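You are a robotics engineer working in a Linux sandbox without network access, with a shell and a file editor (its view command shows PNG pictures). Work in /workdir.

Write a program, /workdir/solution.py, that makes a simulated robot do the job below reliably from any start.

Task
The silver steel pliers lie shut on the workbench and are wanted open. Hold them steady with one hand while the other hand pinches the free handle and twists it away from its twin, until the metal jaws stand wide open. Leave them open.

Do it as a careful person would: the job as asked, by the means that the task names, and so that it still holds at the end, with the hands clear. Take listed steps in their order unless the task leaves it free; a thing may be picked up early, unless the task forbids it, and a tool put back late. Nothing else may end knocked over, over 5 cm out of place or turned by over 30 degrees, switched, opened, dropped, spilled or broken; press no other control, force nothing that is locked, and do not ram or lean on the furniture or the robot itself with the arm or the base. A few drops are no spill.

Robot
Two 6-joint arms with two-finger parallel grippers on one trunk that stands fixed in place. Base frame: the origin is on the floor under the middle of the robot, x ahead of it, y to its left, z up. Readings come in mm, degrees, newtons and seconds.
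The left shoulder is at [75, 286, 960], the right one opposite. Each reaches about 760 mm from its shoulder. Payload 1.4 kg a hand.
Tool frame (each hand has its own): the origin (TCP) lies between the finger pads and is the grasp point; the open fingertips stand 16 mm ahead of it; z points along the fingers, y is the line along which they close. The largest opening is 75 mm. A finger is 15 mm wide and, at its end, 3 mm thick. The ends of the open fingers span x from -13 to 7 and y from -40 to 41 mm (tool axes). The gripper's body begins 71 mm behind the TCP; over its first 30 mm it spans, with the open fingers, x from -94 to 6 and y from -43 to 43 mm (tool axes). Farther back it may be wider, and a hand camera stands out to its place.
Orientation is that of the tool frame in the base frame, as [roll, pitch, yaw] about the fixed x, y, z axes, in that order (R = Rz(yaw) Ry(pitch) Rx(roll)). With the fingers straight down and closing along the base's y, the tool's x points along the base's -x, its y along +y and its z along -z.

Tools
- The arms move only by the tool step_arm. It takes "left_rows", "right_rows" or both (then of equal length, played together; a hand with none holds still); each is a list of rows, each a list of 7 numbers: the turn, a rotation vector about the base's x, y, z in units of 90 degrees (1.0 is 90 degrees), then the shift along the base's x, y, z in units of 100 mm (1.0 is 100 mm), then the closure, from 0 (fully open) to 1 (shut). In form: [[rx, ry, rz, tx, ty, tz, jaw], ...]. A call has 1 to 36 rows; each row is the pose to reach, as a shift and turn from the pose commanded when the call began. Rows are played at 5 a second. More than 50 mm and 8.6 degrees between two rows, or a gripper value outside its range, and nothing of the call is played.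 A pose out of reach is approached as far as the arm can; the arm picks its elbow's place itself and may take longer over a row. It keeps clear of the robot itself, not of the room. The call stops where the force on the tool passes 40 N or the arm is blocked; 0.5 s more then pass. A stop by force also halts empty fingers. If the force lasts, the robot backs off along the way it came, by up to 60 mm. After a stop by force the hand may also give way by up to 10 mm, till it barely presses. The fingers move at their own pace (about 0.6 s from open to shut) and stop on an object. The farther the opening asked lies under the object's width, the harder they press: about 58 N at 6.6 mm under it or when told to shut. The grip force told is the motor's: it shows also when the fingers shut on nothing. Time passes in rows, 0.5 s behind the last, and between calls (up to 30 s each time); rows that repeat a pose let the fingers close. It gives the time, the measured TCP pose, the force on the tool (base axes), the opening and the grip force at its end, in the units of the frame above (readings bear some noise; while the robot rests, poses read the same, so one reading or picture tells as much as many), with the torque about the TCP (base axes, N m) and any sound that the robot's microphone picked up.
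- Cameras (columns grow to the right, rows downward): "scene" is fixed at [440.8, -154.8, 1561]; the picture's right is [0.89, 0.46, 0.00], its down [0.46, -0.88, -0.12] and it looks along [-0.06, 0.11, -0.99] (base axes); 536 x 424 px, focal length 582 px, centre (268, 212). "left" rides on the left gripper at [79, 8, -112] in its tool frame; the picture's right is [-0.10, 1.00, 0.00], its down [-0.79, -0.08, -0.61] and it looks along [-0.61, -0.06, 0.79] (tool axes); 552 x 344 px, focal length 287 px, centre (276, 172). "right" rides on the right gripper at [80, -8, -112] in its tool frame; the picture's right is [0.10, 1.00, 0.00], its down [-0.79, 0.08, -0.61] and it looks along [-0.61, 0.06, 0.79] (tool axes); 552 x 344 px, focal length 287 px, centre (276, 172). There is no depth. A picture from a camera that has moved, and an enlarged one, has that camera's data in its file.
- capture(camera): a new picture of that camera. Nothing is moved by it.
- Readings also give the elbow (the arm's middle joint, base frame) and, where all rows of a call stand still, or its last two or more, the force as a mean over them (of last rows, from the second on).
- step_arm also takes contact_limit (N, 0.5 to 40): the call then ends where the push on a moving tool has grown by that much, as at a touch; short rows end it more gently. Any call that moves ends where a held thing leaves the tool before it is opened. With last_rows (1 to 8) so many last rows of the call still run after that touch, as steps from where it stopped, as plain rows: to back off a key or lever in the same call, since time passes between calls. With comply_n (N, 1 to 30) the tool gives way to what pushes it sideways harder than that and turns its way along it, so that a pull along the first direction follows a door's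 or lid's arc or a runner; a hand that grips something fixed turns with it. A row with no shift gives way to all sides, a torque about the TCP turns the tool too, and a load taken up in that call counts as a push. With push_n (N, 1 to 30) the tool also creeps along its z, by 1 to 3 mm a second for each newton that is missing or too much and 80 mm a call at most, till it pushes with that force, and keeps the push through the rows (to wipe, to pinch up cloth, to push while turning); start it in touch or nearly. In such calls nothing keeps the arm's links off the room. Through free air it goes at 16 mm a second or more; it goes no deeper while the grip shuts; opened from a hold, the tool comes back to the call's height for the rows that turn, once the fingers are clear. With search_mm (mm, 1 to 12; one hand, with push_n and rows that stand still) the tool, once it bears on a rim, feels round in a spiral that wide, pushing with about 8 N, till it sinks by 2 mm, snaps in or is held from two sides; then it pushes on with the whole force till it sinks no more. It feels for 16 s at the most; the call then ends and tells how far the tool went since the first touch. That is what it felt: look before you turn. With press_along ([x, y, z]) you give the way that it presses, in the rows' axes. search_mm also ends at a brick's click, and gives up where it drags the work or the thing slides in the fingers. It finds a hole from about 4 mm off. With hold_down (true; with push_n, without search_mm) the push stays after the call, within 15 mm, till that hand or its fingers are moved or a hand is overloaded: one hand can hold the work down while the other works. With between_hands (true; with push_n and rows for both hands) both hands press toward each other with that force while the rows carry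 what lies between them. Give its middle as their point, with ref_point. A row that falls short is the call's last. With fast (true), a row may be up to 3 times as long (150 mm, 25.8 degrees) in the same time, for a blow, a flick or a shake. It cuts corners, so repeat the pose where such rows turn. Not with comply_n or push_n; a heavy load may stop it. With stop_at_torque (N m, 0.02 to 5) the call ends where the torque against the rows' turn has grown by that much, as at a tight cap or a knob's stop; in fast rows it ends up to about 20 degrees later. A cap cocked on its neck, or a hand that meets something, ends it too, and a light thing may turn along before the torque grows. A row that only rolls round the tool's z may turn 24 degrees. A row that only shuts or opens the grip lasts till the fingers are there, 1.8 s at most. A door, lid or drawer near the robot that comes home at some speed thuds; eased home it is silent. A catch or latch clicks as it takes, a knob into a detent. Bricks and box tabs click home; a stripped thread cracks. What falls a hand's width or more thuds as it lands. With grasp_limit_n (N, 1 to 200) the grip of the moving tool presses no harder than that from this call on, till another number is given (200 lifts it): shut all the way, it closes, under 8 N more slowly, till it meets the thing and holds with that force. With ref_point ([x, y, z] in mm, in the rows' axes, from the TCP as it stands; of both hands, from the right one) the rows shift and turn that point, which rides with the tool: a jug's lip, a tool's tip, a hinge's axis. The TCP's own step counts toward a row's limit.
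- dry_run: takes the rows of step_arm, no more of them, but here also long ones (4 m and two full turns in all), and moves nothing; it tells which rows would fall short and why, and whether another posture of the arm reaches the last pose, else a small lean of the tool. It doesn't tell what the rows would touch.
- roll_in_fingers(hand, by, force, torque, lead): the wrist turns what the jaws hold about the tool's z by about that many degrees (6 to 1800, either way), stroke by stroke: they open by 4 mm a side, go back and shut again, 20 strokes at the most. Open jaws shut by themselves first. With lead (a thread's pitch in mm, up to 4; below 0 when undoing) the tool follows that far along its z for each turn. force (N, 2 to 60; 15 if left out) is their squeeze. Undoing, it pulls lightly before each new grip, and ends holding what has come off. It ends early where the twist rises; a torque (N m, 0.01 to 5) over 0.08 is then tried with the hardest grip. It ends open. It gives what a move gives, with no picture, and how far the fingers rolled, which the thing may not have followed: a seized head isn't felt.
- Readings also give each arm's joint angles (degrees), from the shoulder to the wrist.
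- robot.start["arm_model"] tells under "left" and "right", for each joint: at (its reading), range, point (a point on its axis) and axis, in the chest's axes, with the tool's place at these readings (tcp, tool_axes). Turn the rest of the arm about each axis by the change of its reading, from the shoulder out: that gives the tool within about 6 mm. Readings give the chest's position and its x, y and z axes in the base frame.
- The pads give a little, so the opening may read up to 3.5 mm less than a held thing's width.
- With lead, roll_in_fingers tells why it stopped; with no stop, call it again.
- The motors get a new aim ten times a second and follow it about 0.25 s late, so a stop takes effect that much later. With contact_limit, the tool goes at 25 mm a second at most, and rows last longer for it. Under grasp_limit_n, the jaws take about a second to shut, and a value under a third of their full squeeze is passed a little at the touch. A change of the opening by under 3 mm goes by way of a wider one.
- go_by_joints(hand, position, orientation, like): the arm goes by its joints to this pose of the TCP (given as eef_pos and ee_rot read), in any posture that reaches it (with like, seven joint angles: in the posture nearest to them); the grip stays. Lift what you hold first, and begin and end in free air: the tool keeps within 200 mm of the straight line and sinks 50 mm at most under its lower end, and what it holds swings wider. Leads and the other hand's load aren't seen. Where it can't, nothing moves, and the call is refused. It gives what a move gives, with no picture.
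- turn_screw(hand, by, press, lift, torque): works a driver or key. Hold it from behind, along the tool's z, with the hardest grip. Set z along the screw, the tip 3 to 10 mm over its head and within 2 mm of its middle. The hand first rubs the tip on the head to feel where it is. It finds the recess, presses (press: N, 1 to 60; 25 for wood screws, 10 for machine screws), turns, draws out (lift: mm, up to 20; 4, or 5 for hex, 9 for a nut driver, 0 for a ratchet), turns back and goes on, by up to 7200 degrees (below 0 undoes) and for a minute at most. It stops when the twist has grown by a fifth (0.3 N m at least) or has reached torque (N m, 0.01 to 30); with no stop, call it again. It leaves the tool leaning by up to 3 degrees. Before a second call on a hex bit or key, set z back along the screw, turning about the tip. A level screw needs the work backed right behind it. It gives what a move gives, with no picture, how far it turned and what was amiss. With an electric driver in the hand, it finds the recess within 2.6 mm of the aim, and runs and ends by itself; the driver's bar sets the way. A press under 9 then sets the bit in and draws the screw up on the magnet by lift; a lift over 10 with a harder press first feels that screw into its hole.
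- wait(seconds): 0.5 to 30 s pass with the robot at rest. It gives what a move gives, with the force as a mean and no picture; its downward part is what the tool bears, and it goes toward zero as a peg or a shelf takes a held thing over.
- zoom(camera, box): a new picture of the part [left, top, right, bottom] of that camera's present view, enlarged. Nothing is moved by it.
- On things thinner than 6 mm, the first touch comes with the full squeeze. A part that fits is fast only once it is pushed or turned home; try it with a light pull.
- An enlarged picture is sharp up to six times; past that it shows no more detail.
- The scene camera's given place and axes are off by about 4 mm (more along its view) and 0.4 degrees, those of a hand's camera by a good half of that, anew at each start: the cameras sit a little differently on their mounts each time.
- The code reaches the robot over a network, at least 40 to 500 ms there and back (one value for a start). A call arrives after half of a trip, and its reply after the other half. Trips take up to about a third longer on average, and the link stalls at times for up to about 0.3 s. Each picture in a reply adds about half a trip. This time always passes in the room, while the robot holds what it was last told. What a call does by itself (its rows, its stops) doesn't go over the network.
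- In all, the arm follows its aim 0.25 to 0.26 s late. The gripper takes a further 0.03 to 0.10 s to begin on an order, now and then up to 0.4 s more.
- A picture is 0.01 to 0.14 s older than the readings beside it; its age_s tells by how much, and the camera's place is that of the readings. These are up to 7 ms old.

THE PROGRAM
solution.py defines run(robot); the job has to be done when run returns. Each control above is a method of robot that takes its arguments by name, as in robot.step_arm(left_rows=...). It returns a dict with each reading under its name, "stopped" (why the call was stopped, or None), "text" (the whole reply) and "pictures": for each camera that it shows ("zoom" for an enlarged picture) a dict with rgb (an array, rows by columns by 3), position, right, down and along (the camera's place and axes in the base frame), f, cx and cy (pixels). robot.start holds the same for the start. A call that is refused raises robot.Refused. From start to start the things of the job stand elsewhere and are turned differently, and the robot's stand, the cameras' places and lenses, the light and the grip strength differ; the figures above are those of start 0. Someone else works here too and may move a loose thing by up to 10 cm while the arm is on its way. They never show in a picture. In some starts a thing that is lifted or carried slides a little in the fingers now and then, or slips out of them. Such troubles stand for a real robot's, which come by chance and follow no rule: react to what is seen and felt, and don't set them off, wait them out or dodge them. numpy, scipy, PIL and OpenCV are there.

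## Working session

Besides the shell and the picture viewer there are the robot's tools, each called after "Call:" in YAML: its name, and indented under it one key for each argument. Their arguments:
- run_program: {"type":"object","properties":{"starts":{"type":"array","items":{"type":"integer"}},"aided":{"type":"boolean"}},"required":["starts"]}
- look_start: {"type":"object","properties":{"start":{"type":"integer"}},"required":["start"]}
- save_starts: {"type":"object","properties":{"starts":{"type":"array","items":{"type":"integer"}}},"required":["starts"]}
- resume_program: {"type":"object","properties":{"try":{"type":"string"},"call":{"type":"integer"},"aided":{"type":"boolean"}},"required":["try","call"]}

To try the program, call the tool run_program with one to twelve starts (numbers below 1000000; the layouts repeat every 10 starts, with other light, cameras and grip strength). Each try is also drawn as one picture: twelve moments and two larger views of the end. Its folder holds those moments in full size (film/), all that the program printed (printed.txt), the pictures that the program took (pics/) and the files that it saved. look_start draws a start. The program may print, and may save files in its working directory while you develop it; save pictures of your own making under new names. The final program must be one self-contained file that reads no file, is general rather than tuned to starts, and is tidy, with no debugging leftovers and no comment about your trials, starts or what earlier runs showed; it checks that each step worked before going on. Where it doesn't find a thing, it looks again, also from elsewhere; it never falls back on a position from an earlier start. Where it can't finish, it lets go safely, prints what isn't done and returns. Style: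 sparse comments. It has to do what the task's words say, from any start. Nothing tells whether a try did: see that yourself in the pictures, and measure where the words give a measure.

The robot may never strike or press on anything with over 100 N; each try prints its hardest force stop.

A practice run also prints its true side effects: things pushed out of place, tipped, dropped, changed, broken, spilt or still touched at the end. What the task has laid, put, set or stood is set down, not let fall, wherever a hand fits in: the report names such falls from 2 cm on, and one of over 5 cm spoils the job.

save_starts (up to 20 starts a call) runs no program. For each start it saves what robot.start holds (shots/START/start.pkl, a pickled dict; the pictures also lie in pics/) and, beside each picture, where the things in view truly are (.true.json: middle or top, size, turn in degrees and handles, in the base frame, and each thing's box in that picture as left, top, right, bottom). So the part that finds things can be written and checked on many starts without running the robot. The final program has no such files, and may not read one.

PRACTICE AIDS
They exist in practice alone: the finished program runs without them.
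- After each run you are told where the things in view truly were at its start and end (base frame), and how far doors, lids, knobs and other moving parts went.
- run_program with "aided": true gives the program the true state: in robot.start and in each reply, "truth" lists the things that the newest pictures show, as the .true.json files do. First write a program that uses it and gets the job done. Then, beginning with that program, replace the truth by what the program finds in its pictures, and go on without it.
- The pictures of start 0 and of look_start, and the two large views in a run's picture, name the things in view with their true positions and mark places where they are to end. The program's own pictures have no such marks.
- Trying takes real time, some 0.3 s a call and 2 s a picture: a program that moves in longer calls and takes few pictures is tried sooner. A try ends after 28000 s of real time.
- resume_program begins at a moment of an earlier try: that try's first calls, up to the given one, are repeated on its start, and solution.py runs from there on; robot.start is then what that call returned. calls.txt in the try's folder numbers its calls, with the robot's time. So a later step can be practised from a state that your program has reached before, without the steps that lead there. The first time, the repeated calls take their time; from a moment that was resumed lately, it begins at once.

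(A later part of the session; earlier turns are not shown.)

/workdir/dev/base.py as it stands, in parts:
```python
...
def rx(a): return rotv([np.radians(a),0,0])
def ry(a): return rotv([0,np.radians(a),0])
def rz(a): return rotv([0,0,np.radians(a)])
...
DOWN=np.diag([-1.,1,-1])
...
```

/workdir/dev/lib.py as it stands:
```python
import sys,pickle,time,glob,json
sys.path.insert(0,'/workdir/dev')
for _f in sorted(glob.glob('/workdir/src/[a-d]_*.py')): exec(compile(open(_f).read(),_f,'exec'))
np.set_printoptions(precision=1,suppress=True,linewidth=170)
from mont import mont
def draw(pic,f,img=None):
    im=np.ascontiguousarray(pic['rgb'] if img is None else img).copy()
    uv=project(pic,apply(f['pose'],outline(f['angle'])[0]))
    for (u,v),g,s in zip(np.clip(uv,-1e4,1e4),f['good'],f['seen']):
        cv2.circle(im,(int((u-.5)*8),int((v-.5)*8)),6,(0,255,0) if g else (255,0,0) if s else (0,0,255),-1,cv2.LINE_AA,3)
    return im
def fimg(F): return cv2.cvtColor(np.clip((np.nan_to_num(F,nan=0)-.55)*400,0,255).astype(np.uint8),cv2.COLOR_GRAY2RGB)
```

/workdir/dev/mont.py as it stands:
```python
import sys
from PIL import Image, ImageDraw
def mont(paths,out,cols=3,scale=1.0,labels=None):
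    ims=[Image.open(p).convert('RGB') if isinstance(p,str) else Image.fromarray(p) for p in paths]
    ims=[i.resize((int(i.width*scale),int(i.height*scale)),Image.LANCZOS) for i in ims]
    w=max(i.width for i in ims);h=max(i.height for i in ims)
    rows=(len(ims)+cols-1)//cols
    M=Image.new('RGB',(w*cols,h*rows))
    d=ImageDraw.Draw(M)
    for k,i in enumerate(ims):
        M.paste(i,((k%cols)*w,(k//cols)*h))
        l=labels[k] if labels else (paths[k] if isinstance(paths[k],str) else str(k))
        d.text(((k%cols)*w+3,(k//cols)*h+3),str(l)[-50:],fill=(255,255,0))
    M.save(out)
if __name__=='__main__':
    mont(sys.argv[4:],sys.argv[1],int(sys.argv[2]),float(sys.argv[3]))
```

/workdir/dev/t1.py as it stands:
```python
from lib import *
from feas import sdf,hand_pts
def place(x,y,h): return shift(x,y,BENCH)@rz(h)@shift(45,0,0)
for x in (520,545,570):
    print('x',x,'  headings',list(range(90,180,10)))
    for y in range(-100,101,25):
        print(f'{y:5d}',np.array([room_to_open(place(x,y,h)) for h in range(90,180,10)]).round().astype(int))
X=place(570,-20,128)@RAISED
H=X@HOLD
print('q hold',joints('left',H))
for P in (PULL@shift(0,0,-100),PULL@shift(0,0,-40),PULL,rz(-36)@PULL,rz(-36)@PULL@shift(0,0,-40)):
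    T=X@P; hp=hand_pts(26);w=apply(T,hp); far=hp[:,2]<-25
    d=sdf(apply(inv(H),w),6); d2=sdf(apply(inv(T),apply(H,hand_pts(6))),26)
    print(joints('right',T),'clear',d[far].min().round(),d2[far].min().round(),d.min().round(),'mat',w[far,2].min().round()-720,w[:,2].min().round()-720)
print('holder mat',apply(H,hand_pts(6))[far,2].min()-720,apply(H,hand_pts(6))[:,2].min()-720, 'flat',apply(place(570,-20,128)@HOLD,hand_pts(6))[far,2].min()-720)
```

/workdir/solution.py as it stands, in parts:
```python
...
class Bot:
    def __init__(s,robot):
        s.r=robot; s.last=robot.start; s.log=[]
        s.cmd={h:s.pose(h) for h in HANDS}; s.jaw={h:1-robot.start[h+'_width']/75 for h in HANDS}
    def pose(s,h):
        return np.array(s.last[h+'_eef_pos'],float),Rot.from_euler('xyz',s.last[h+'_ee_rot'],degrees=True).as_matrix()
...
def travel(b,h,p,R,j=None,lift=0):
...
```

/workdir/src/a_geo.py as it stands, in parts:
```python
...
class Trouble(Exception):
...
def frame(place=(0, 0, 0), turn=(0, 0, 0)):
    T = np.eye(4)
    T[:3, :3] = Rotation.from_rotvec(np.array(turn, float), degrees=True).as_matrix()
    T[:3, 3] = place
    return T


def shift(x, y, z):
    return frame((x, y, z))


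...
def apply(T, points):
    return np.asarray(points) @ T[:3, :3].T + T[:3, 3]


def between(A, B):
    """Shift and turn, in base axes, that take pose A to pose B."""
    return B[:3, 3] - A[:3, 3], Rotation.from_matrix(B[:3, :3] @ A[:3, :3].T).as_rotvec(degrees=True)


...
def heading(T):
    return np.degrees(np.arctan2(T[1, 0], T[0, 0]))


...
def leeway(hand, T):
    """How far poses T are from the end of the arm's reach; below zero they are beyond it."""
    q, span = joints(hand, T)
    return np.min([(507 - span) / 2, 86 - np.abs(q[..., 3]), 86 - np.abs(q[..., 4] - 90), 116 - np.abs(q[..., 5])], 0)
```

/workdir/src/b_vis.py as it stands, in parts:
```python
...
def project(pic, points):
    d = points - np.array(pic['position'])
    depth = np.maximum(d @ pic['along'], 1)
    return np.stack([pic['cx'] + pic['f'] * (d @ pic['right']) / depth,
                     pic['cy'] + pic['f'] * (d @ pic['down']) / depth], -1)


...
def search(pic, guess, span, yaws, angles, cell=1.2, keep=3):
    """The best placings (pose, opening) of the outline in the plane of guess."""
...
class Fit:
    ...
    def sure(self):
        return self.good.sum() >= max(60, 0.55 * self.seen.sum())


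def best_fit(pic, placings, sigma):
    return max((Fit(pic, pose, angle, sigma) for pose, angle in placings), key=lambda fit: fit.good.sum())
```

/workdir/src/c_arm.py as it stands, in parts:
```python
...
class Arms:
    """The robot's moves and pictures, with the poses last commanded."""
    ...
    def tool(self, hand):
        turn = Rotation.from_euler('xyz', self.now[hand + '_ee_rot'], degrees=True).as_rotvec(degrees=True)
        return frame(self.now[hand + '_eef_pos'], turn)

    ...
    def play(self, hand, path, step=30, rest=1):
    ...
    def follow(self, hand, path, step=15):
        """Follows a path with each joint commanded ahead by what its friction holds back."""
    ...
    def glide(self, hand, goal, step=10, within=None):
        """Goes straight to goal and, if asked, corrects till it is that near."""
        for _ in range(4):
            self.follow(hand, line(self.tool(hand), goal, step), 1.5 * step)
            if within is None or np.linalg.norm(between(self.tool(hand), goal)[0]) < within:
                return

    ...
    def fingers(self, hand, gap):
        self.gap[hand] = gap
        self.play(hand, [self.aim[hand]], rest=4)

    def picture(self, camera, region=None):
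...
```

```bash
cd /workdir; cat > src/d_plan.py <<'E'
GAP = 24  # the fingers' opening around a handle
CENTRE = shift(-30, 0, 0)


def on_handle(half, u, angle=0):
    us, vs = SPINE[half]
    slope = (np.interp(u + 6, us, vs) - np.interp(u - 6, us, vs)) / 12
    return rz(-angle * (half == 'free')) @ shift(u, np.interp(u, us, vs), 0) @ rz(np.degrees(np.arctan(slope)))


def grip(handle, lean, tilt=0, skew=0):
    """Tool pose with the fingertips on the bench astride a handle; a lean below zero is toward the camera."""
    rise = (GAP / 2 + 3) * abs(np.sin(np.radians(tilt)))
    return handle @ shift(0, 0, rise) @ rz(skew) @ rx(tilt) @ DOWN @ ry(lean) @ shift(-5.5 if lean < 0 else 5, 0, -16)


def back(mm):
    return shift(0, 0, -mm)


# The holder raises the handles a little, so that the puller can lean far out and keep clear of it.
HOLD = grip(on_handle('fixed', -54) @ rz(180), -41)
RAISED = shift(29, 0, 7) @ rx(5) @ ry(7) @ shift(-29, 0, 0)
PULL = on_handle('free', -86) @ shift(0, 0, 4) @ rx(-50) @ rz(180) @ DOWN @ ry(15) @ shift(2, 0, -5)


def room_to_open(X):
    """The leeway that both arms have to open pliers lying at poses X."""
    holder = [leeway('left', X @ T) for T in (HOLD, RAISED @ HOLD)]
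    puller = [leeway('right', X @ RAISED @ T) for T in (PULL, PULL @ back(40), rz(-FULL) @ PULL)]
    return np.min(holder + puller, 0)


def strain(room):
    return np.exp(np.minimum((8 - room) / 4, 30))


def next_shift(X, angle, front):
    """Hand, grip and new place of the first step that brings the pliers to where both arms can work on them."""
    places = np.array([shift(x, y, X[2, 3]) @ rz(yaw) @ inv(CENTRE)
                       for x in (front, front + 15) for y in range(-90, 121, 15) for yaw in range(-4, 356, 6)])
    kinds = [(on_handle(half, u, angle) @ rz(flip), lean) for half, u, flip, lean in
             itertools.product(SPINE, (-57, -72), (0, 180), (-42, -35, -27, -18, -5, 12))]
    slants = list(itertools.product((0, -6, 6, -12, 12), (0, -8, 8, -16, 16, -22, 22)))
    slant_cost = np.array([(tilt / 12) ** 2 + (skew / 18) ** 2 for tilt, skew in slants])
    square = np.array([grip(*kind) for kind in kinds])
    slanted = np.array([[grip(*kind, *slant) for slant in slants] for kind in kinds])
    hands = list(SIDE)
    at_place = np.array([strain(leeway(hand, places @ square[:, None])) for hand in hands])
    to_go = 3 * strain(room_to_open(places))
    for _ in range(3):
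        in_hand = (at_place + to_go).min(2)
        to_go = np.minimum(to_go, 1 + (at_place + in_hand[..., None]).min((0, 1)))
    now = np.array([strain(np.minimum(leeway(hand, X @ slanted), leeway(hand, X @ slanted @ back(50)))) for hand in hands])
    far = np.linalg.norm((places @ CENTRE - X @ CENTRE)[:, :2, 3], axis=1) / 1000
    onward = at_place + to_go + far
    total = now + slant_cost + onward.min(2)[..., None]
    h, k, s = np.unravel_index(total.argmin(), total.shape)
    return hands[h], slanted[k, s], square[k], places[onward[h, k].argmin()], total.min(), kinds[k][1], slants[s]


E
cat > dev/t2.py <<'E'
from lib import *
L=[(527,-61,62),(653,66,-60),(537,-196,-124),(499,43,-141),(565,-54,36),(616,-166,-7),(478,26,72),(511,12,-117),(461,184,143),(644,-98,28)]
for x,y,h in L:
    X=shift(x,y,720)@rz(h); front=np.clip((X@CENTRE)[0,3],520,565); out=f'{x,y,h} room {room_to_open(X):.0f}'
    t=time.time()
    for i in range(5):
        if room_to_open(X)>12: break
        hand,G,S,P,c,lean,sl=next_shift(X,0,front)
        out+=f' | {hand[0]} lean {lean} {sl} c{c:.1f} m{leeway(hand,X@G):.0f},{leeway(hand,P@S):.0f} -> {(P@CENTRE)[:2,3]} {heading(P):.0f}'
        X=P
    print(out,f'room {room_to_open(X):.0f} t{time.time()-t:.1f}')
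E
python3 dev/t2.py; sed -i 's/hand_pts(26)/hand_pts(24)/; s/,26)/,24)/' dev/t1.py; python3 dev/t1.py | tail -17
```

```text
(527, -61, 62) room -63 | r lean -5 (0, 0) c0.6 m24,14 -> [520. -75.] 122 room 16 t0.3
(653, 66, -60) room -211 | l lean -42 (0, 0) c3.1 m24,29 -> [565.  60.] 26 | r lean -42 (0, 0) c2.0 m30,12 -> [565.  60.] 86 | l lean -42 (0, 8) c0.5 m21,21 -> [565.  15.] 128 room 19 t0.7
(537, -196, -124) room -117 | r lean -42 (0, 0) c1.3 m47,25 -> [553.8 -15. ] 176 | l lean -42 (0, 0) c0.1 m21,23 -> [553.8   0. ] 128 room 24 t0.5
(499, 43, -141) room -132 | l lean -42 (0, 0) c0.1 m33,40 -> [522.3  45. ] 134 room 25 t0.2
(565, -54, 36) room -77 | r lean -42 (0, 0) c1.2 m69,24 -> [540.7  15. ] 92 | l lean -42 (0, 0) c0.1 m20,28 -> [540.7   0. ] 128 room 24 t0.4
(616, -166, -7) room -151 | r lean -42 (0, 0) c2.3 m60,12 -> [565.  60.] 86 | l lean -42 (0, 8) c0.5 m21,21 -> [565.  15.] 128 room 19 t0.4
(478, 26, 72) room -63 | l lean -42 (0, 0) c0.1 m34,32 -> [520. -15.] 134 room 31 t0.2
(511, 12, -117) room -146 | r lean -42 (0, 0) c0.3 m23,23 -> [524.6 -60. ] 140 room 21 t0.2
(461, 184, 143) room 3 | l lean -42 (0, 0) c0.2 m68,53 -> [520.  45.] 134 room 25 t0.2
(644, -98, 28) room -129 | r lean -42 (0, 0) c2.2 m51,12 -> [565.  60.] 86 | l lean -42 (0, 8) c0.5 m21,21 -> [565.  15.] 128 room 19 t0.4
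x 570   headings [90, 100, 110, 120, 130, 140, 150, 160, 170]
 -100 [-25 -17 -10  -5  -2   0 -16 -36 -56]
  -75 [-20 -10  -4   2   5   4 -15 -35 -56]
  -50 [-15  -5   2   8  12   3 -16 -35 -56]
  -25 [-18  -4   8  14  18   2 -17 -36 -57]
    0 [-20  -7   5  16  18   0 -18 -38 -58]
   25 [-23  -9   3  14  15  -2 -21 -40 -60]
   50 [-26 -11   1  12  12  -5 -23 -43 -62]
   75 [-28 -14  -1  10   8  -9 -27 -46 -65]
  100 [-30 -16  -3   8   4 -13 -31 -49 -69]
q hold (array([26.4, 63.5, 71.6,  0. , 72. , -9.5]), np.float64(451.95230568200174))
(array([ 6.4, 50.3, 83.5, 17.7, 54.8, 50. ]), np.float64(423.4981135626896)) clear 71.0 46.0 56.0 mat 94.0 79.0
(array([10.3, 60.2, 75.4, 13.5, 56.8, 54.2]), np.float64(443.3299102462076)) clear 29.0 29.0 29.0 mat 51.0 36.0
(array([12.7, 67.7, 67.5, 12.6, 58.1, 56.6]), np.float64(460.5755206768168)) clear 24.0 22.0 10.0 mat 23.0 7.0
(array([ 20.8,  49.7, 115.1, -32.9,  88.1,  90.3]), np.float64(327.2485227087284)) clear 39.0 37.0 39.0 mat 24.0 9.0
(array([ 20.6,  41.2, 124.2, -33.5,  88. ,  90.1]), np.float64(294.5924680687171)) clear 68.0 40.0 52.0 mat 51.0 35.0
holder mat 27.632880181856194 15.125877240900763 flat 29.86179244323978
```

```bash
cd /workdir; cat > src/e_job.py <<'E'
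PARK = {hand: shift(250, 330 * s, 1000) @ DOWN for hand, s in SIDE.items()}


def up(mm, T):
    return shift(0, 0, mm) @ T


def park(arms, hand):
    if np.linalg.norm(between(arms.tool(hand), PARK[hand])[0]) > 25:
        arms.travel(hand, PARK[hand])


def find(arms):
    """The pliers as the scene camera shows them."""
    pic = arms.picture('scene')
    placings = search(pic, shift(560, 0, BENCH), 330, range(0, 360, 4), (0, 11, 23, 35), cell=2, keep=4)
    rough = best_fit(pic, placings, [5, 5, 0.01, 0.3, 0.3, 5, 5])
    height, width = pic['steel'].shape
    u, v = np.clip(project(pic, apply(rough.pose, MIDDLE)), [70, 55], [width - 70, height - 55]).astype(int).tolist()
    close = arms.picture('scene', [u - 70, v - 55, u + 70, v + 55])
    fit = Fit(close, rough.pose, rough.angle, [5, 5, 0.01, 0.3, 0.3, 5, 5])
    if not fit.sure():
        raise Trouble('the pliers are not in sight')
    return fit


def look(arms, hand, X, angle, wide=False, loose=1.5):
    """The pliers as a hand's camera shows them; this takes up the arm's own errors."""
    pic = arms.picture(hand)
    if wide:
        placings = [p for dz in (-14, 0, 14) for p in search(pic, up(dz, X), 45, range(-12, 13, 3), [angle], keep=2)]
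    else:
        placings = [(X, angle)] + search(pic, X, 12, range(-4, 5, 2), [angle], keep=2)
    fit = best_fit(pic, placings, [10, 10, 12, 4, 4, 4, loose])
    if not fit.sure():
        raise Trouble(f'the {hand} hand does not see the pliers where they were')
    return fit


def approach(arms, hand, X, angle, G):
    """Brings the open fingers by sight to just short of grip G, and returns the pliers' pose."""
    arms.gap[hand] = GAP
    arms.travel(hand, X @ G @ back(125))
    X = look(arms, hand, X, angle, wide=True).pose
    for short, within in ((55, None), (22, 2.5)):
        arms.glide(hand, X @ G @ back(short), 15, within)
        X = look(arms, hand, X, angle).pose
    return X


def squeeze(arms, hand):
    arms.fingers(hand, 0)
    if not 3 < arms.width(hand) < 13:
        raise Trouble(f'the {hand} hand missed the handle')


def pinch(arms, hand, X, angle, G):
    """Pinches a handle that lies on the bench, and returns the pliers' pose."""
    X = approach(arms, hand, X, angle, G)
    goal = X @ G
    for sink in (2, 2, 3):
        arms.glide(hand, up(-sink, goal), 5)
        if arms.tool(hand)[2, 3] < goal[2, 3] + 1:
            break
    squeeze(arms, hand)
    return X


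def let_go(arms, hand):
    arms.fingers(hand, GAP)
    arms.glide(hand, up(8, arms.tool(hand)) @ back(25))
    arms.play(hand, [up(30, arms.aim[hand]) @ back(70)])


def carry(arms, hand, goal):
    """Moves the pinched pliers just above the bench, turning the way that the wrist allows."""
    start = arms.tool(hand)
    yaw = heading(goal @ inv(start))
    paths = []
    for turn in (yaw, yaw - np.copysign(360, yaw)):
        pivot = shift(*start[:3, 3])
        rest = pivot @ rz(-turn) @ shift(*-goal[:3, 3]) @ goal
        n = int(max(abs(turn) / 5, np.linalg.norm(goal[:3, 3] - start[:3, 3]) / 15, 1)) + 1
        tilt = between(start, rest)[1]
        paths.append([shift(*(start[:3, 3] + a * (goal[:3, 3] - start[:3, 3]))) @ rz(a * turn) @ frame(turn=a * tilt) @ inv(pivot) @ start
                      for a in np.linspace(0, 1, n)])
    path = max(paths, key=lambda path: leeway(hand, np.array(path)).min())
    arms.follow(hand, [up(5, start)] + [up(10, T) for T in path], 25)


def bring_nearer(arms, X, angle, front):
    hand, slanted, square, place, *_ = next_shift(X, angle, front)
    seen = pinch(arms, hand, X, angle, slanted)
    goal = place @ square
    goal[:3, 3] += (seen @ slanted - X @ slanted)[:3, 3]
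    carry(arms, hand, goal)
    for sink in (3, 5):
        arms.glide(hand, up(-sink, goal), 4)
    let_go(arms, hand)
    park(arms, hand)


def swing_open(arms, X, angle):
    lying = pinch(arms, 'left', X, angle, HOLD)
    held = arms.tool('left')
    arms.glide('left', held @ inv(HOLD) @ RAISED @ HOLD, 4, within=2)
    expected = X @ inv(lying) @ arms.tool('left') @ inv(HOLD)
    G = rz(-angle) @ PULL
    seen = approach(arms, 'right', expected, angle, G)
    arms.glide('right', seen @ G, 5, within=2)
    squeeze(arms, 'right')
    fit = look(arms, 'right', seen, angle)
    for _ in range(3):
        start = arms.tool('right')
        arc = np.linspace(0, FULL - fit.angle, int((FULL - fit.angle) / 3) + 2)[1:]
        arms.follow('right', [fit.pose @ rz(-a) @ inv(fit.pose) @ start for a in arc], 8)
        fit = look(arms, 'right', fit.pose, FULL - 2, loose=6)
        if fit.angle > FULL - 2:
            break
    let_go(arms, 'right')
    park(arms, 'right')
    arms.glide('left', up(-1, held), 4)
    let_go(arms, 'left')
    park(arms, 'left')


def run(robot):
    arms = Arms(robot)
    for hand in SIDE:
        park(arms, hand)
    front = None
    for _ in range(6):
        fit = find(arms)
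        if fit.angle > WIDE:
            return
        front = front or np.clip((fit.pose @ CENTRE)[0, 3], 520, 565)
        if room_to_open(fit.pose) > 12:
            swing_open(arms, fit.pose, fit.angle)
        else:
            bring_nearer(arms, fit.pose, fit.angle, front)
E
cat > dev/wrap.py <<'E'


# ---- development wrapper
import pickle, traceback
np.set_printoptions(precision=1,suppress=True,linewidth=200)
LOG=[];TXT=[];ARMS=[]
def note(*a): TXT.append(' '.join(str(x) for x in a))
def tr(r):
    T={t['name']:t for t in r.get('truth',[])};p=T.get('steel pliers');h=T.get('pliers handle',{})
    return f"TRUE {p.get('centre')} yaw {p.get('yaw')} tilt {p.get('tilt')} z {p.get('foot_top_z')} open {h.get('now')}" if p else ''
_pic=Arms.picture
def _picture(self,camera,region=None):
    p=_pic(self,camera,region); LOG.append(dict(cam=camera,pic={k:v for k,v in p.items() if k!='steel'},hidden=np.packbits(np.isnan(p['steel'])),state={k:v for k,v in self.now.items() if k not in('pictures','text','arm_model')},fits=[])); return p
Arms.picture=_picture
_init=Fit.__init__
def _fit(self,pic,guess,angle,sigma):
    _init(self,pic,guess,angle,sigma); LOG[-1]['fits'].append(dict(pose=self.pose,angle=self.angle,good=self.good,seen=self.seen,guess=guess))
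Fit.__init__=_fit
def traced(name,owner=None):
    f=getattr(owner,name) if owner else globals()[name]
    def g(*a,**k):
        arms=a[0]; hand=a[1] if len(a)>1 and isinstance(a[1],str) else None; r=None
        try:
            r=f(*a,**k); return r
        finally:
            s=f"{arms.now['time']:.0f} {name} {hand or ''}"
            if name in('look','find') and LOG and LOG[-1]['fits']:
                b=max(LOG[-1]['fits'],key=lambda f:f['good'].sum()); s+=f" #{len(LOG)-1} good {b['good'].sum()}/{b['seen'].sum()} ang {b['angle']:.1f}"
                if name=='look':
                    d,w=between(a[2]@shift(-60,0,0),b['pose']@shift(-60,0,0)); s+=f" d {d} w {w} tip {apply(inv(b['pose'])@arms.tool(hand),[0,0,16])}"
                else: s+=f" at {(b['pose']@CENTRE)[:3,3]} {heading(b['pose']):.0f} room {room_to_open(b['pose']):.0f}"
            elif hand:
                if name=='glide': d,w=between(a[2],arms.tool(hand)); s+=f" err {d} {w}"
                s+=f" lag {between(arms.aim[hand],arms.tool(hand))[0]} F {arms.now[hand+'_ft_force']} w {arms.width(hand)} z {arms.tool(hand)[2,3]:.0f} {tr(arms.now)}"
            note(s)
    if owner: setattr(owner,name,g)
    else: globals()[name]=g
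for n in ('look','find','carry','let_go'): traced(n)
for n in ('glide','fingers'): traced(n,Arms)
_ns=next_shift
def next_shift(*a):
    r=_ns(*a); note('PLAN',r[0],(r[3]@CENTRE)[:2,3],round(heading(r[3])),*r[4:]); return r
_ti=Trouble.__init__
def _t(self,*a): note('TROUBLE',*a); Exception.__init__(self,*a)
Trouble.__init__=_t
_run=run
def run(robot):
    try: _run(robot)
    except Exception: note(traceback.format_exc()); print('EXC',traceback.format_exc()[-200:])
    pickle.dump(LOG,open('log.pkl','wb')); open('trace.txt','w').write('\n'.join(TXT)+'\n')
E
cat > dev/mk.sh <<'E'
cd /workdir; cat src/[a-e]_*.py > solution.py; [ "$1" = final ] || cat dev/wrap.py $1 >> solution.py; python3 -m py_compile solution.py && rm -rf __pycache__
E
cat > dev/show.py <<'E'
from lib import *
L=pickle.load(open(sys.argv[1]+'/log.pkl','rb'))
idx=[int(a) for a in sys.argv[2:]] or range(len(L))
ims=[];lab=[]
for i in idx:
    l=L[i]; ims.append(draw(l['pic'],max(l['fits'],key=lambda f:f['good'].sum())) if l['fits'] else l['pic']['rgb']); lab.append(f"{i} {l['cam']}")
mont(ims,'dev/m.png',3 if len(ims)<10 else 4,1 if len(ims)<10 else .8,lab)
E
sed -i 's/    at_place = np.array(\[strain(leeway(hand, places @ square\[:, None\])) for hand in hands\])/    low_view = np.array([[(lean \/ 120) ** 2] for _, lean in kinds])\n    at_place = np.array([strain(leeway(hand, places @ square[:, None])) + low_view for hand in hands])/' src/d_plan.py; python3 dev/t2.py; sh dev/mk.sh
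```

```text
(527, -61, 62) room -63 | r lean -5 (0, 0) c0.6 m24,14 -> [520. -75.] 122 room 16 t0.3
(653, 66, -60) room -211 | l lean -42 (0, 0) c3.8 m24,29 -> [565.  60.] 26 | r lean -42 (0, 0) c2.4 m30,12 -> [565.  60.] 86 | l lean -42 (0, 8) c0.6 m21,21 -> [565.  15.] 128 room 19 t0.8
(537, -196, -124) room -117 | r lean -42 (0, 0) c1.6 m36,9 -> [553.8 -45. ] 134 room 14 t0.2
(499, 43, -141) room -132 | l lean -35 (0, 0) c0.2 m27,27 -> [522.3  45. ] 134 room 25 t0.3
(565, -54, 36) room -77 | r lean -42 (0, 0) c1.6 m69,24 -> [540.7  15. ] 92 | l lean -42 (0, 0) c0.2 m20,28 -> [540.7   0. ] 128 room 24 t0.5
(616, -166, -7) room -151 | r lean -42 (0, 0) c2.6 m60,12 -> [565.  60.] 86 | l lean -42 (0, 8) c0.6 m21,21 -> [565.  15.] 128 room 19 t0.6
(478, 26, 72) room -63 | l lean -35 (0, 0) c0.2 m30,27 -> [520.  15.] 134 room 28 t0.3
(511, 12, -117) room -146 | r lean -42 (0, 0) c0.4 m23,23 -> [524.6 -60. ] 140 room 21 t0.3
(461, 184, 143) room 3 | l lean -27 (0, 0) c0.2 m64,27 -> [520.  60.] 134 room 24 t0.3
(644, -98, 28) room -129 | r lean -42 (0, 0) c2.6 m51,12 -> [565.  60.] 86 | l lean -42 (0, 8) c0.6 m21,21 -> [565.  15.] 128 room 19 t0.5
```

Call:
run_program:
  starts: [8]
  aided: true

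```text
start 8: the program ran to its end; ended at 101 s after 57 calls; force stops 0; side effects: none; picture: runs/009_start8/film.png
truly, at the start (base frame, mm): steel pliers middle [493.0, 167.0, 724.0], turned 0.0 degrees; pliers handle middle [482.0, 163.0, 725.0], turned to 0.0 degrees (shut 0.0, open 36.0); extension cord middle [482.0, 332.0, 673.0]; plug cover middle [683.0, 270.0, 731.0], turned 48.0 degrees; lead plug middle [683.0, 270.0, 724.0], turned 48.0 degrees; insulating tape roll middle [664.0, 471.0, 814.0], turned -70.0 degrees; three-way socket block middle [687.0, 173.0, 730.0], turned -171.0 degrees; black screwdriver middle [616.0, 520.0, 814.0], turned 95.0 degrees
truly, at the end (base frame, mm): steel pliers middle [523.0, 69.0, 724.0], turned -6.0 degrees; pliers handle middle [496.0, 59.0, 725.0], turned to 32.7 degrees (shut 0.0, open 36.0); extension cord middle [482.0, 332.0, 673.0]
truly, parts that move: pliers handle turns from 0 (shut) to 36 (open) degrees: 0 at the start, 0 to 36 on the way, 32.7 at the end; right box flap turns from 0 (shut) to 212 (open) degrees: 212 at the start, 212 to 212 on the way, 212 at the end; back box flap turns from 0 (shut) to 100 (open) degrees: 100 at the start, 100 to 100 on the way, 100 at the end
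```

```bash
cd /workdir; cat runs/009_start8/trace.txt; python3 dev/show.py runs/009_start8
```

```text
6 find  #1 good 216/217 ang 0.1 at [489.4 157.  720. ] 143 room 4
PLAN left [520.  60.] 134 0.21699547877788336 -27 (0, 0)
12 look left #2 good 165/165 ang 0.1 d [-4.6  6.6 -9. ] w [ 1.4  1.6 -1.4] tip [ -7.   12.2 123.3]
15 glide left err [-1.4  0.8 -2.4] [ 0.2  0.2 -0. ] lag [-2.3  1.5  1.8] F [-3.0, 0.6, 0.3] w 24.0 z 776 TRUE [493.0, 167.0, 724.0] yaw 0.0 tilt 0 z [720.0, 728.0] open 0.0
15 look left #3 good 170/171 ang -0.2 d [1.9 0.8 2.6] w [-0.3  0.5  0.1] tip [-34.3  15.5  46.2]
16 glide left err [-0.7 -0.5 -1.1] [ 0.1 -0.  -0.1] lag [-2.4  2.8  1.8] F [-4.1, 1.6, 1.4] w 24.0 z 750 TRUE [493.0, 167.0, 724.0] yaw 0.0 tilt 0 z [720.0, 728.0] open 0.0
16 look left #4 good 157/158 ang -0.3 d [ 1.2 -0.5  0.4] w [-0.1 -0.1 -0.1] tip [-50.6  15.3  20.6]
18 glide left err [-0.5  0.2  3.8] [ 0.1  0.2 -0. ] lag [-2.7  3.5  6.5] F [-6.6, 3.0, 4.2] w 24.3 z 733 TRUE [493.0, 167.0, 724.0] yaw 0.0 tilt 0 z [720.0, 728.0] open 0.0
20 glide left err [-0.6  0.5  3.6] [ 0.1  0.2 -0. ] lag [ 3.4  1.7 13.8] F [-1.4, 0.8, 6.8] w 24.3 z 733 TRUE [493.0, 167.0, 724.0] yaw 0.0 tilt 0 z [720.0, 728.0] open 0.0
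21 glide left err [-0.8  0.6  4.3] [-0.1  0.4 -0.1] lag [ 6.2  0.8 18.9] F [-3.3, 1.8, 8.7] w 24.0 z 732 TRUE [493.0, 167.0, 724.0] yaw 0.0 tilt 0 z [720.0, 728.0] open 0.0
23 fingers left lag [ 6.8 -0.1 18.9] F [-4.3, 2.1, 9.5] w 6.7 z 732 TRUE [495.0, 166.0, 725.0] yaw -3.0 tilt 1 z [719.0, 730.0] open 0.1
25 carry left lag [-1.2  2.6  0.9] F [-4.9, 2.8, 1.3] w 6.7 z 736 TRUE [521.0, 70.0, 727.0] yaw -10.0 tilt 2 z [720.0, 733.0] open 0.1
27 glide left err [-3.9  2.   5. ] [0.7 0.9 0.2] lag [-3.8  3.1 10. ] F [-2.2, 1.4, 5.3] w 6.7 z 733 TRUE [521.0, 70.0, 725.0] yaw -10.0 tilt 2 z [718.0, 732.0] open 0.1
28 glide left err [-4.1  2.   6.6] [0.7 0.9 0.2] lag [ 0.8  1.9 20.6] F [0.1, 0.6, 8.6] w 6.7 z 733 TRUE [521.0, 70.0, 725.0] yaw -10.0 tilt 2 z [718.0, 732.0] open 0.1
30 fingers left lag [ 6.3  3.3 20.8] F [-0.5, 2.3, 6.3] w 23.7 z 733 TRUE [521.0, 70.0, 724.0] yaw -10.0 tilt 0 z [720.0, 728.0] open 0.1
32 glide left err [-0.8 -1.1 -0.6] [-0.2  0.2 -0. ] lag [-0.6 -0.6 -6.2] F [4.4, -2.7, -1.3] w 23.7 z 763 TRUE [521.0, 70.0, 724.0] yaw -10.0 tilt 0 z [720.0, 728.0] open 0.1
34 let_go left lag [ 1.7 -1.4 -4.7] F [3.6, -2.2, -0.6] w 23.7 z 856 TRUE [521.0, 70.0, 724.0] yaw -10.0 tilt 0 z [720.0, 728.0] open 0.1
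37 find  #6 good 215/217 ang 0.2 at [517.2  60.9 720. ] 133 room 22
45 look left #7 good 172/172 ang 0.2 d [ -2.1   6.9 -10.7] w [ 0.7  2.  -1.3] tip [ 20.   -4.4 110.7]
47 glide left err [-1.3 -1.4  0.4] [-0.1 -0.2 -0.1] lag [-1.3  2.1  4.4] F [-3.7, 1.8, 1.9] w 23.7 z 768 TRUE [521.0, 70.0, 724.0] yaw -10.0 tilt 0 z [720.0, 728.0] open 0.1
47 look left #8 good 208/211 ang 0.0 d [1.3 0.4 2.9] w [ 0. -0. -0.] tip [-22.   -9.   42.6]
49 glide left err [ 1.2  0.6 -1.3] [0.1 0.1 0.1] lag [0.1 2.2 3.7] F [-4.0, 1.0, 2.5] w 23.7 z 744 TRUE [521.0, 70.0, 724.0] yaw -10.0 tilt 0 z [720.0, 728.0] open 0.1
49 look left #9 good 190/190 ang -0.1 d [1.2 0.9 1.1] w [0.1 0.1 0. ] tip [-44.1 -14.3  17.8]
51 glide left err [-0.9  1.   2.7] [ 0. -0.  0.] lag [0.  2.8 7.7] F [-4.9, 4.0, 4.8] w 23.7 z 730 TRUE [521.0, 70.0, 724.0] yaw -10.0 tilt 0 z [720.0, 728.0] open 0.1
53 fingers left lag [2.  1.6 8.4] F [-5.1, 3.1, 2.6] w 7.0 z 730 TRUE [523.0, 69.0, 724.0] yaw -6.0 tilt 1 z [719.0, 730.0] open 1.0
58 glide left err [-2.7  1.3 -1.1] [-0.2  0.5  0.4] lag [ -7.3   3.6 -13.4] F [2.5, -0.8, -2.5] w 7.0 z 744 TRUE [518.0, 70.0, 738.0] yaw -6.0 tilt 9 z [727.0, 748.0] open 1.6
62 look right #10 good 94/94 ang 0.9 d [ -1.8   9.2 -12.8] w [-1.1  0.8  2.6] tip [-132.1  106.    83. ]
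65 glide right err [-0.5  0.9  0.4] [-0.1 -0.   0.1] lag [-0.5 -0.5  4.8] F [-5.7, -1.9, 1.4] w 24.0 z 778 TRUE [519.0, 70.0, 738.0] yaw -6.0 tilt 9 z [728.0, 749.0] open 1.6
65 look right #11 good 104/104 ang 1.6 d [-1.6  1.   6.3] w [-0.8  1.8  0.8] tip [-99.   43.7  24.9]
66 glide right err [-0.1  1.2 -0.5] [ 0.1 -0.   0.2] lag [0.8 0.  4.8] F [-5.1, -2.7, 1.7] w 24.0 z 760 TRUE [519.0, 70.0, 738.0] yaw -6.0 tilt 9 z [728.0, 749.0] open 1.6
66 look right #12 good 91/92 ang 1.1 d [0.9 1.1 0.6] w [ 1.  -0.5  0.7] tip [-86.8  21.2  10.7]
68 glide right err [-1.2 -0.2 -0.6] [ 0.   0.3 -0. ] lag [-0.1 -2.6  3.6] F [-6.0, -2.6, 1.7] w 24.0 z 744 TRUE [519.0, 70.0, 738.0] yaw -6.0 tilt 9 z [728.0, 749.0] open 1.5
71 fingers right lag [ 0.2 -1.   4.8] F [-4.7, -1.0, 0.6] w 9.0 z 745 TRUE [518.0, 70.0, 738.0] yaw -6.0 tilt 9 z [728.0, 749.0] open 3.2
71 look right #13 good 60/61 ang 1.4 d [-0.5  0.2  1.2] w [ 1.  -1.  -0.3] tip [-79.    4.6  -2.7]
74 look right #14 good 102/105 ang 35.2 d [-0.5 -1.  -1. ] w [-1.3  1.7 -1.2] tip [-63.9  46.9  -3.2]
77 fingers right lag [-0.5 -2.6 -7.1] F [0.6, 0.0, 0.2] w 24.0 z 747 TRUE [518.0, 70.0, 738.0] yaw -6.0 tilt 9 z [728.0, 749.0] open 36.0
78 glide right err [ 0.4 -0.9  0.5] [ 0.   0.1 -0.2] lag [ 1.1  0.7 -3.6] F [4.8, 4.0, -4.6] w 24.0 z 773 TRUE [518.0, 70.0, 738.0] yaw -6.0 tilt 9 z [728.0, 749.0] open 36.0
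80 let_go right lag [ 2.3  1.5 -1.5] F [1.4, 3.2, -1.8] w 24.0 z 853 TRUE [518.0, 70.0, 738.0] yaw -6.0 tilt 9 z [728.0, 749.0] open 36.0
88 glide left err [0.7 0.1 0.8] [-0.1 -0.1 -0. ] lag [ 3.1 -0.   7. ] F [-3.8, 3.0, 2.2] w 7.0 z 730 TRUE [523.0, 69.0, 725.0] yaw -6.0 tilt 1 z [719.0, 730.0] open 32.7
90 fingers left lag [ 2.9 -0.6  7.1] F [-3.1, 2.1, 2.9] w 24.0 z 730 TRUE [523.0, 69.0, 724.0] yaw -6.0 tilt 0 z [720.0, 728.0] open 32.7
92 glide left err [ 1.5 -0.1 -1.6] [0. 0. 0.] lag [ 1.1 -1.2 -6.7] F [4.1, -3.0, -2.4] w 24.0 z 756 TRUE [523.0, 69.0, 724.0] yaw -6.0 tilt 0 z [720.0, 728.0] open 32.7
94 let_go left lag [ 2.  -0.9 -2.2] F [3.5, -2.0, -0.3] w 24.0 z 845 TRUE [523.0, 69.0, 724.0] yaw -6.0 tilt 0 z [720.0, 728.0] open 32.7
99 find  #16 good 212/217 ang 32.7 at [518.8  59.5 720. ] 137 room 20
```

View /workdir/dev/m.png

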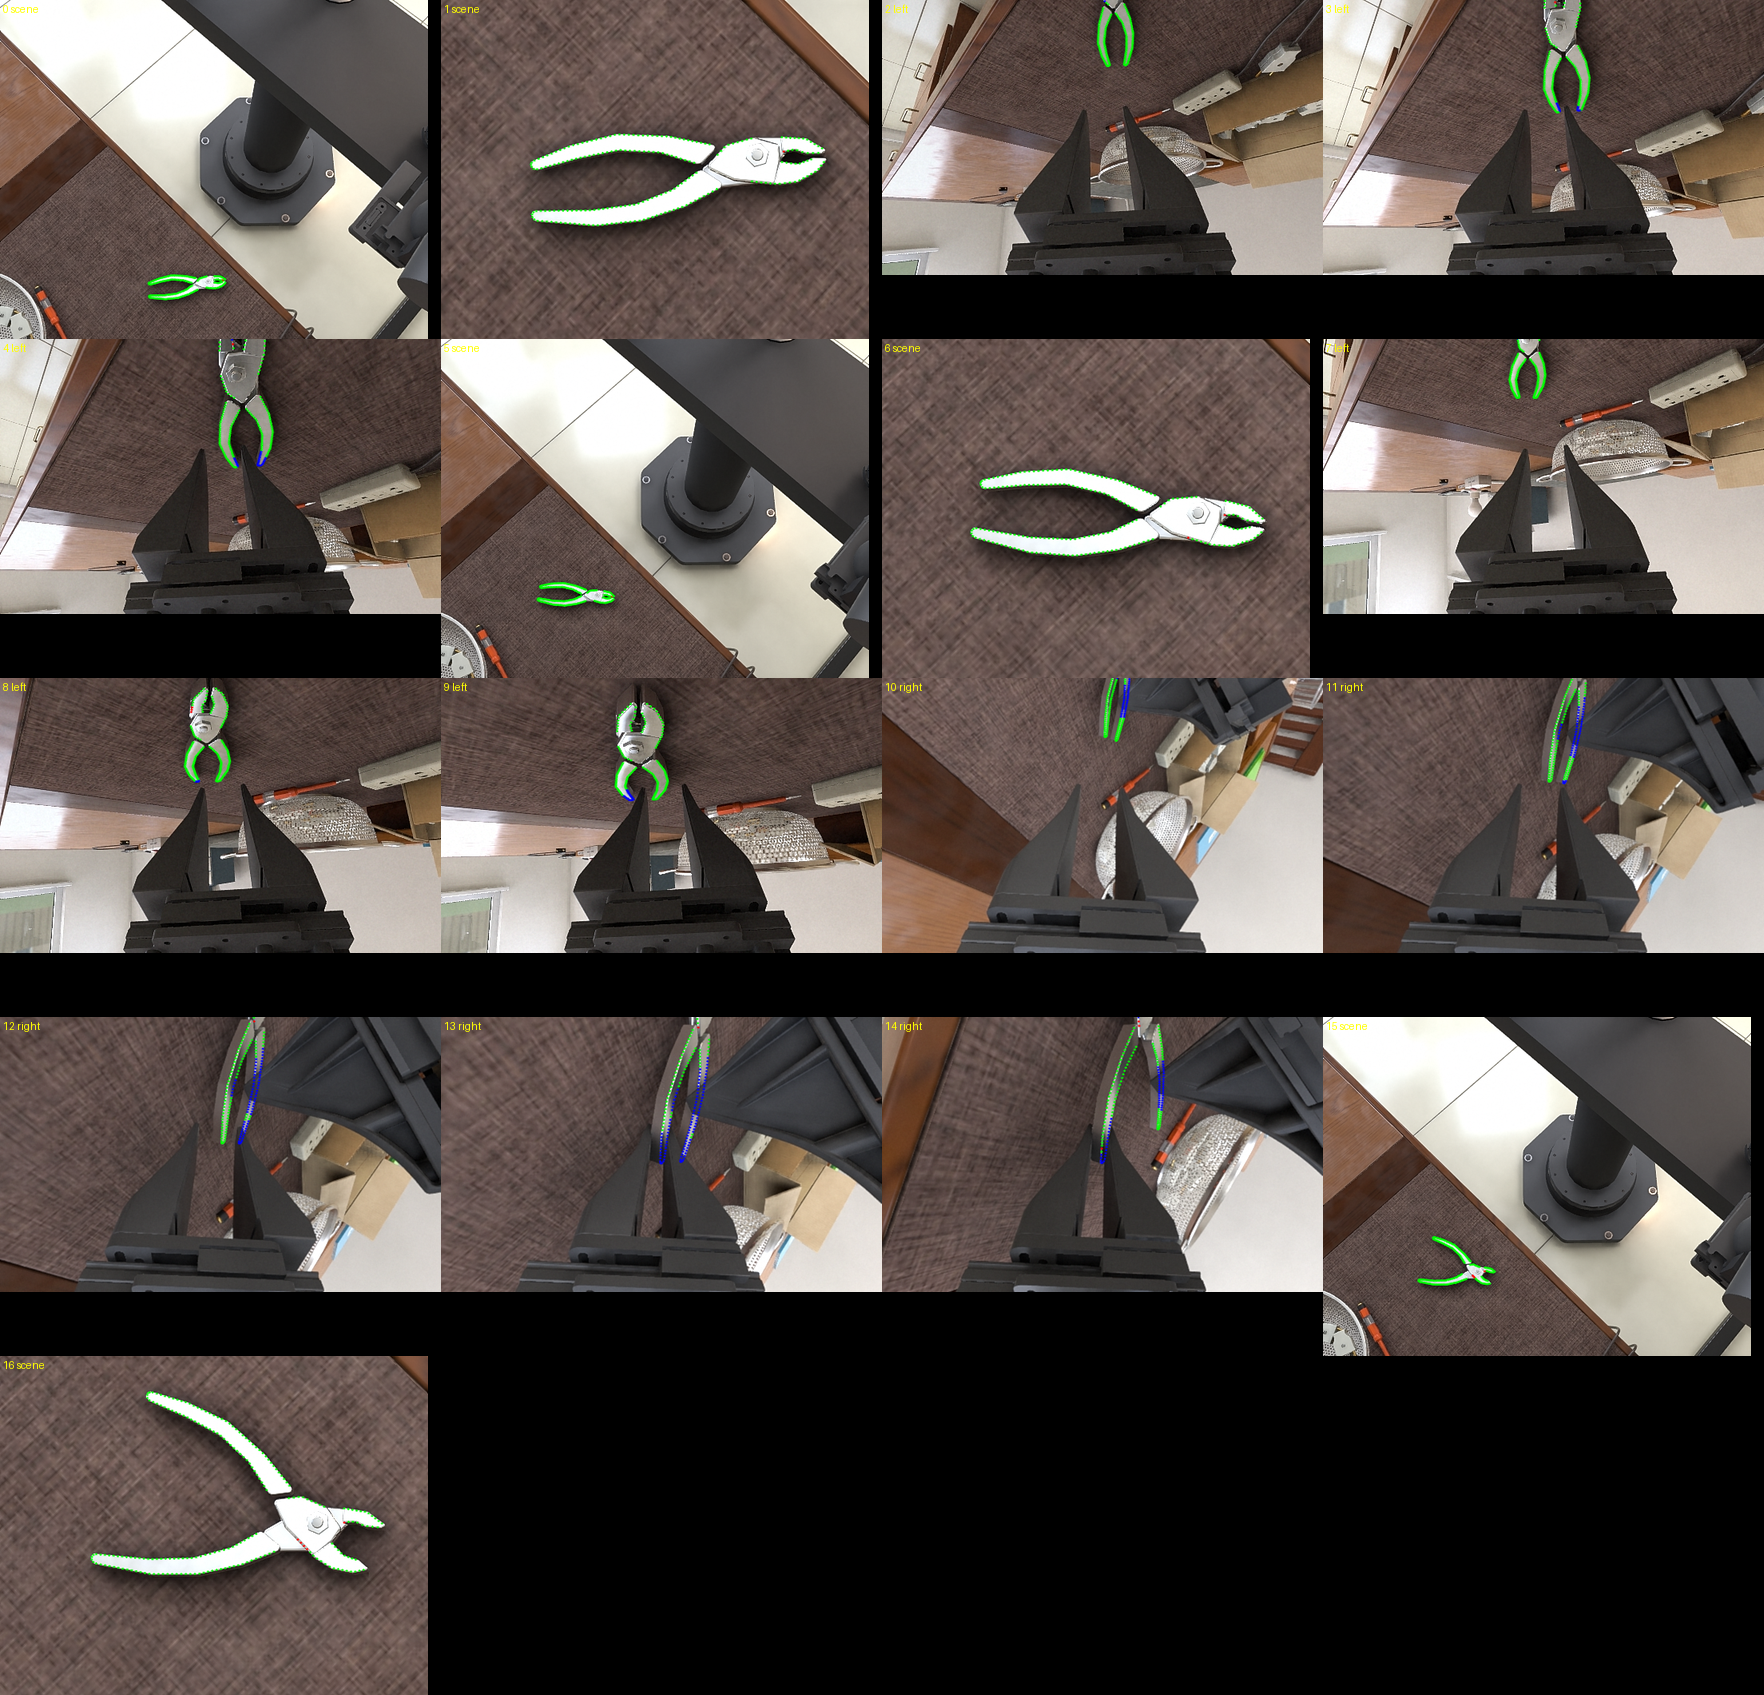

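View /workdir/runs/009_start8/film.png

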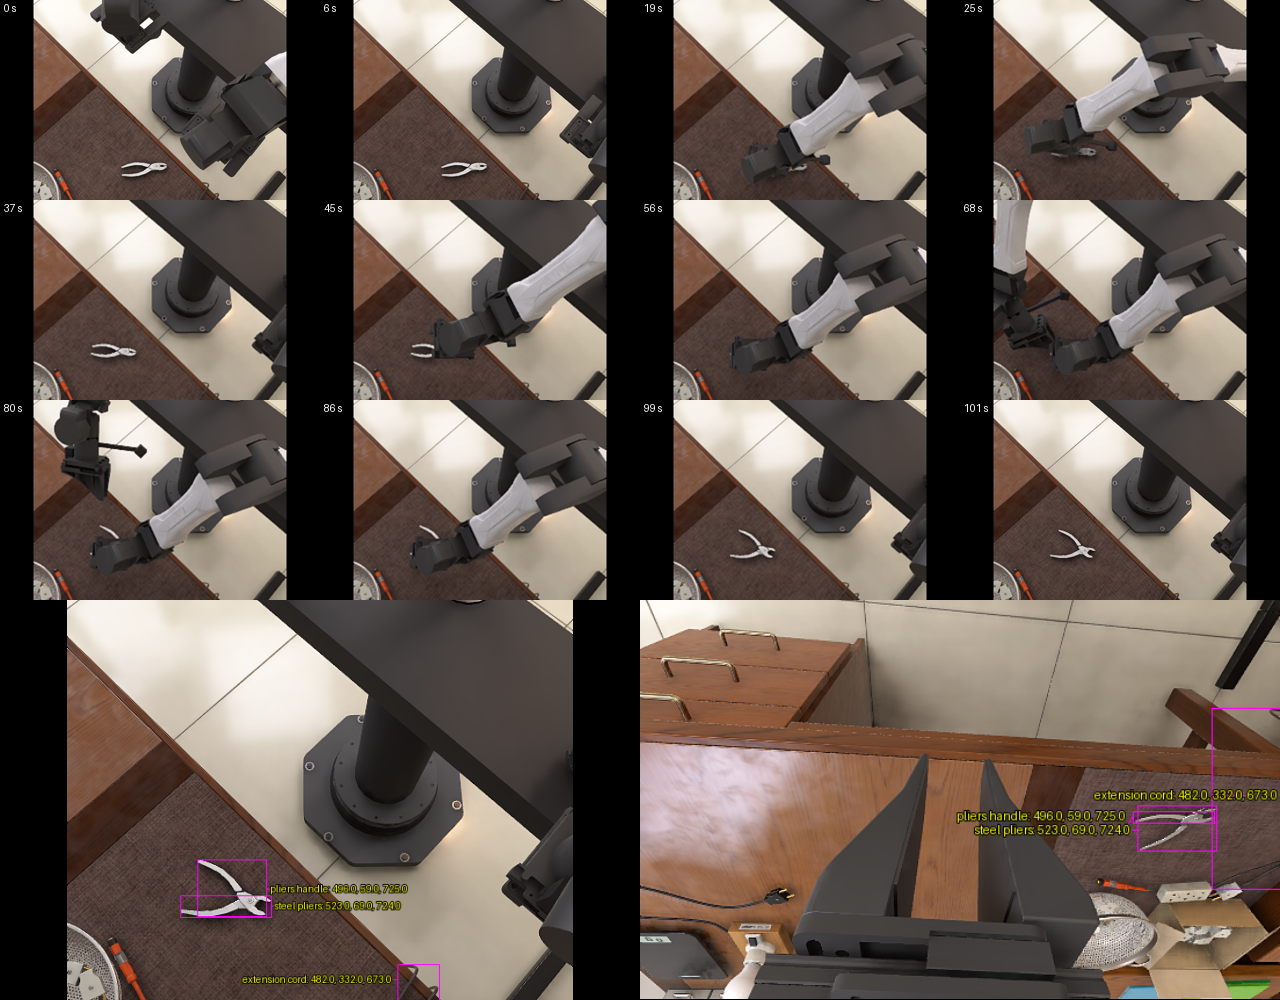

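```bash
cd /workdir; cat > dev/t3.py <<'E'
from lib import *
kinds=[(on_handle(half,u)@rz(flip),lean) for half,u,flip,lean in itertools.product(SPINE,(-50,-60,-75,-88),(0,180),(-44,-42,-35,-27,-18,-5,12))]
def table(sl):
    G=np.array([grip(*k,*s) for k in kinds for s in sl])
    ys=range(-250,251,50)
    for x in (560,590,620,650,680,710):
        row=[]
        for y in ys:
            m=[max(np.minimum(leeway(h,X@G),leeway(h,X@G@back(50))).max() for h in SIDE) for X in [shift(x,y,720)@rz(a)@inv(CENTRE) for a in range(0,360,10)]]
            row.append(f'{min(m):4.0f}/{np.mean(np.array(m)<4)*100:3.0f}')
        print(x,' '.join(row))
table(list(itertools.product((0,-12,12),(0,-22,22))))
print()
table(list(itertools.product((0,-20,20),(0,-30,30))))
E
python3 dev/t3.py
```

```text
560   59/  0   57/  0   58/  0   53/  0   48/  0   38/  0   48/  0   55/  0   56/  0   61/  0   58/  0
590   55/  0   54/  0   52/  0   44/  0   35/  0   25/  0   35/  0   44/  0   53/  0   55/  0   56/  0
620   47/  0   43/  0   38/  0   30/  0   22/  0   12/  0   21/  0   30/  0   38/  0   43/  0   47/  0
650   32/  0   29/  0   24/  0   16/  0    8/  0   -0/ 42    7/  0   16/  0   24/  0   28/  0   32/  0
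680   17/  0   14/  0    9/  0    2/ 11   -7/ 53  -13/ 53   -6/ 53    2/ 11    9/  0   14/  0   17/  0
710    2/ 11   -1/ 33   -6/ 56  -12/ 61  -21/ 69  -27/ 64  -20/ 69  -12/ 61   -6/ 56   -1/ 36    2/ 14

560   68/  0   68/  0   67/  0   63/  0   53/  0   46/  0   53/  0   63/  0   66/  0   68/  0   67/  0
590   65/  0   63/  0   57/  0   49/  0   40/  0   33/  0   40/  0   50/  0   57/  0   63/  0   64/  0
620   52/  0   48/  0   43/  0   36/  0   26/  0   20/  0   26/  0   36/  0   43/  0   48/  0   52/  0
650   37/  0   34/  0   28/  0   21/  0   12/  0    6/  0   12/  0   21/  0   28/  0   34/  0   37/  0
680   22/  0   19/  0   14/  0    7/  0   -1/ 22   -8/ 42   -1/ 22    7/  0   14/  0   19/  0   22/  0
710    7/  0    4/  0   -1/ 19   -7/ 39  -15/ 58  -22/ 53  -15/ 58   -7/ 33   -1/ 19    4/  3    7/  0
```

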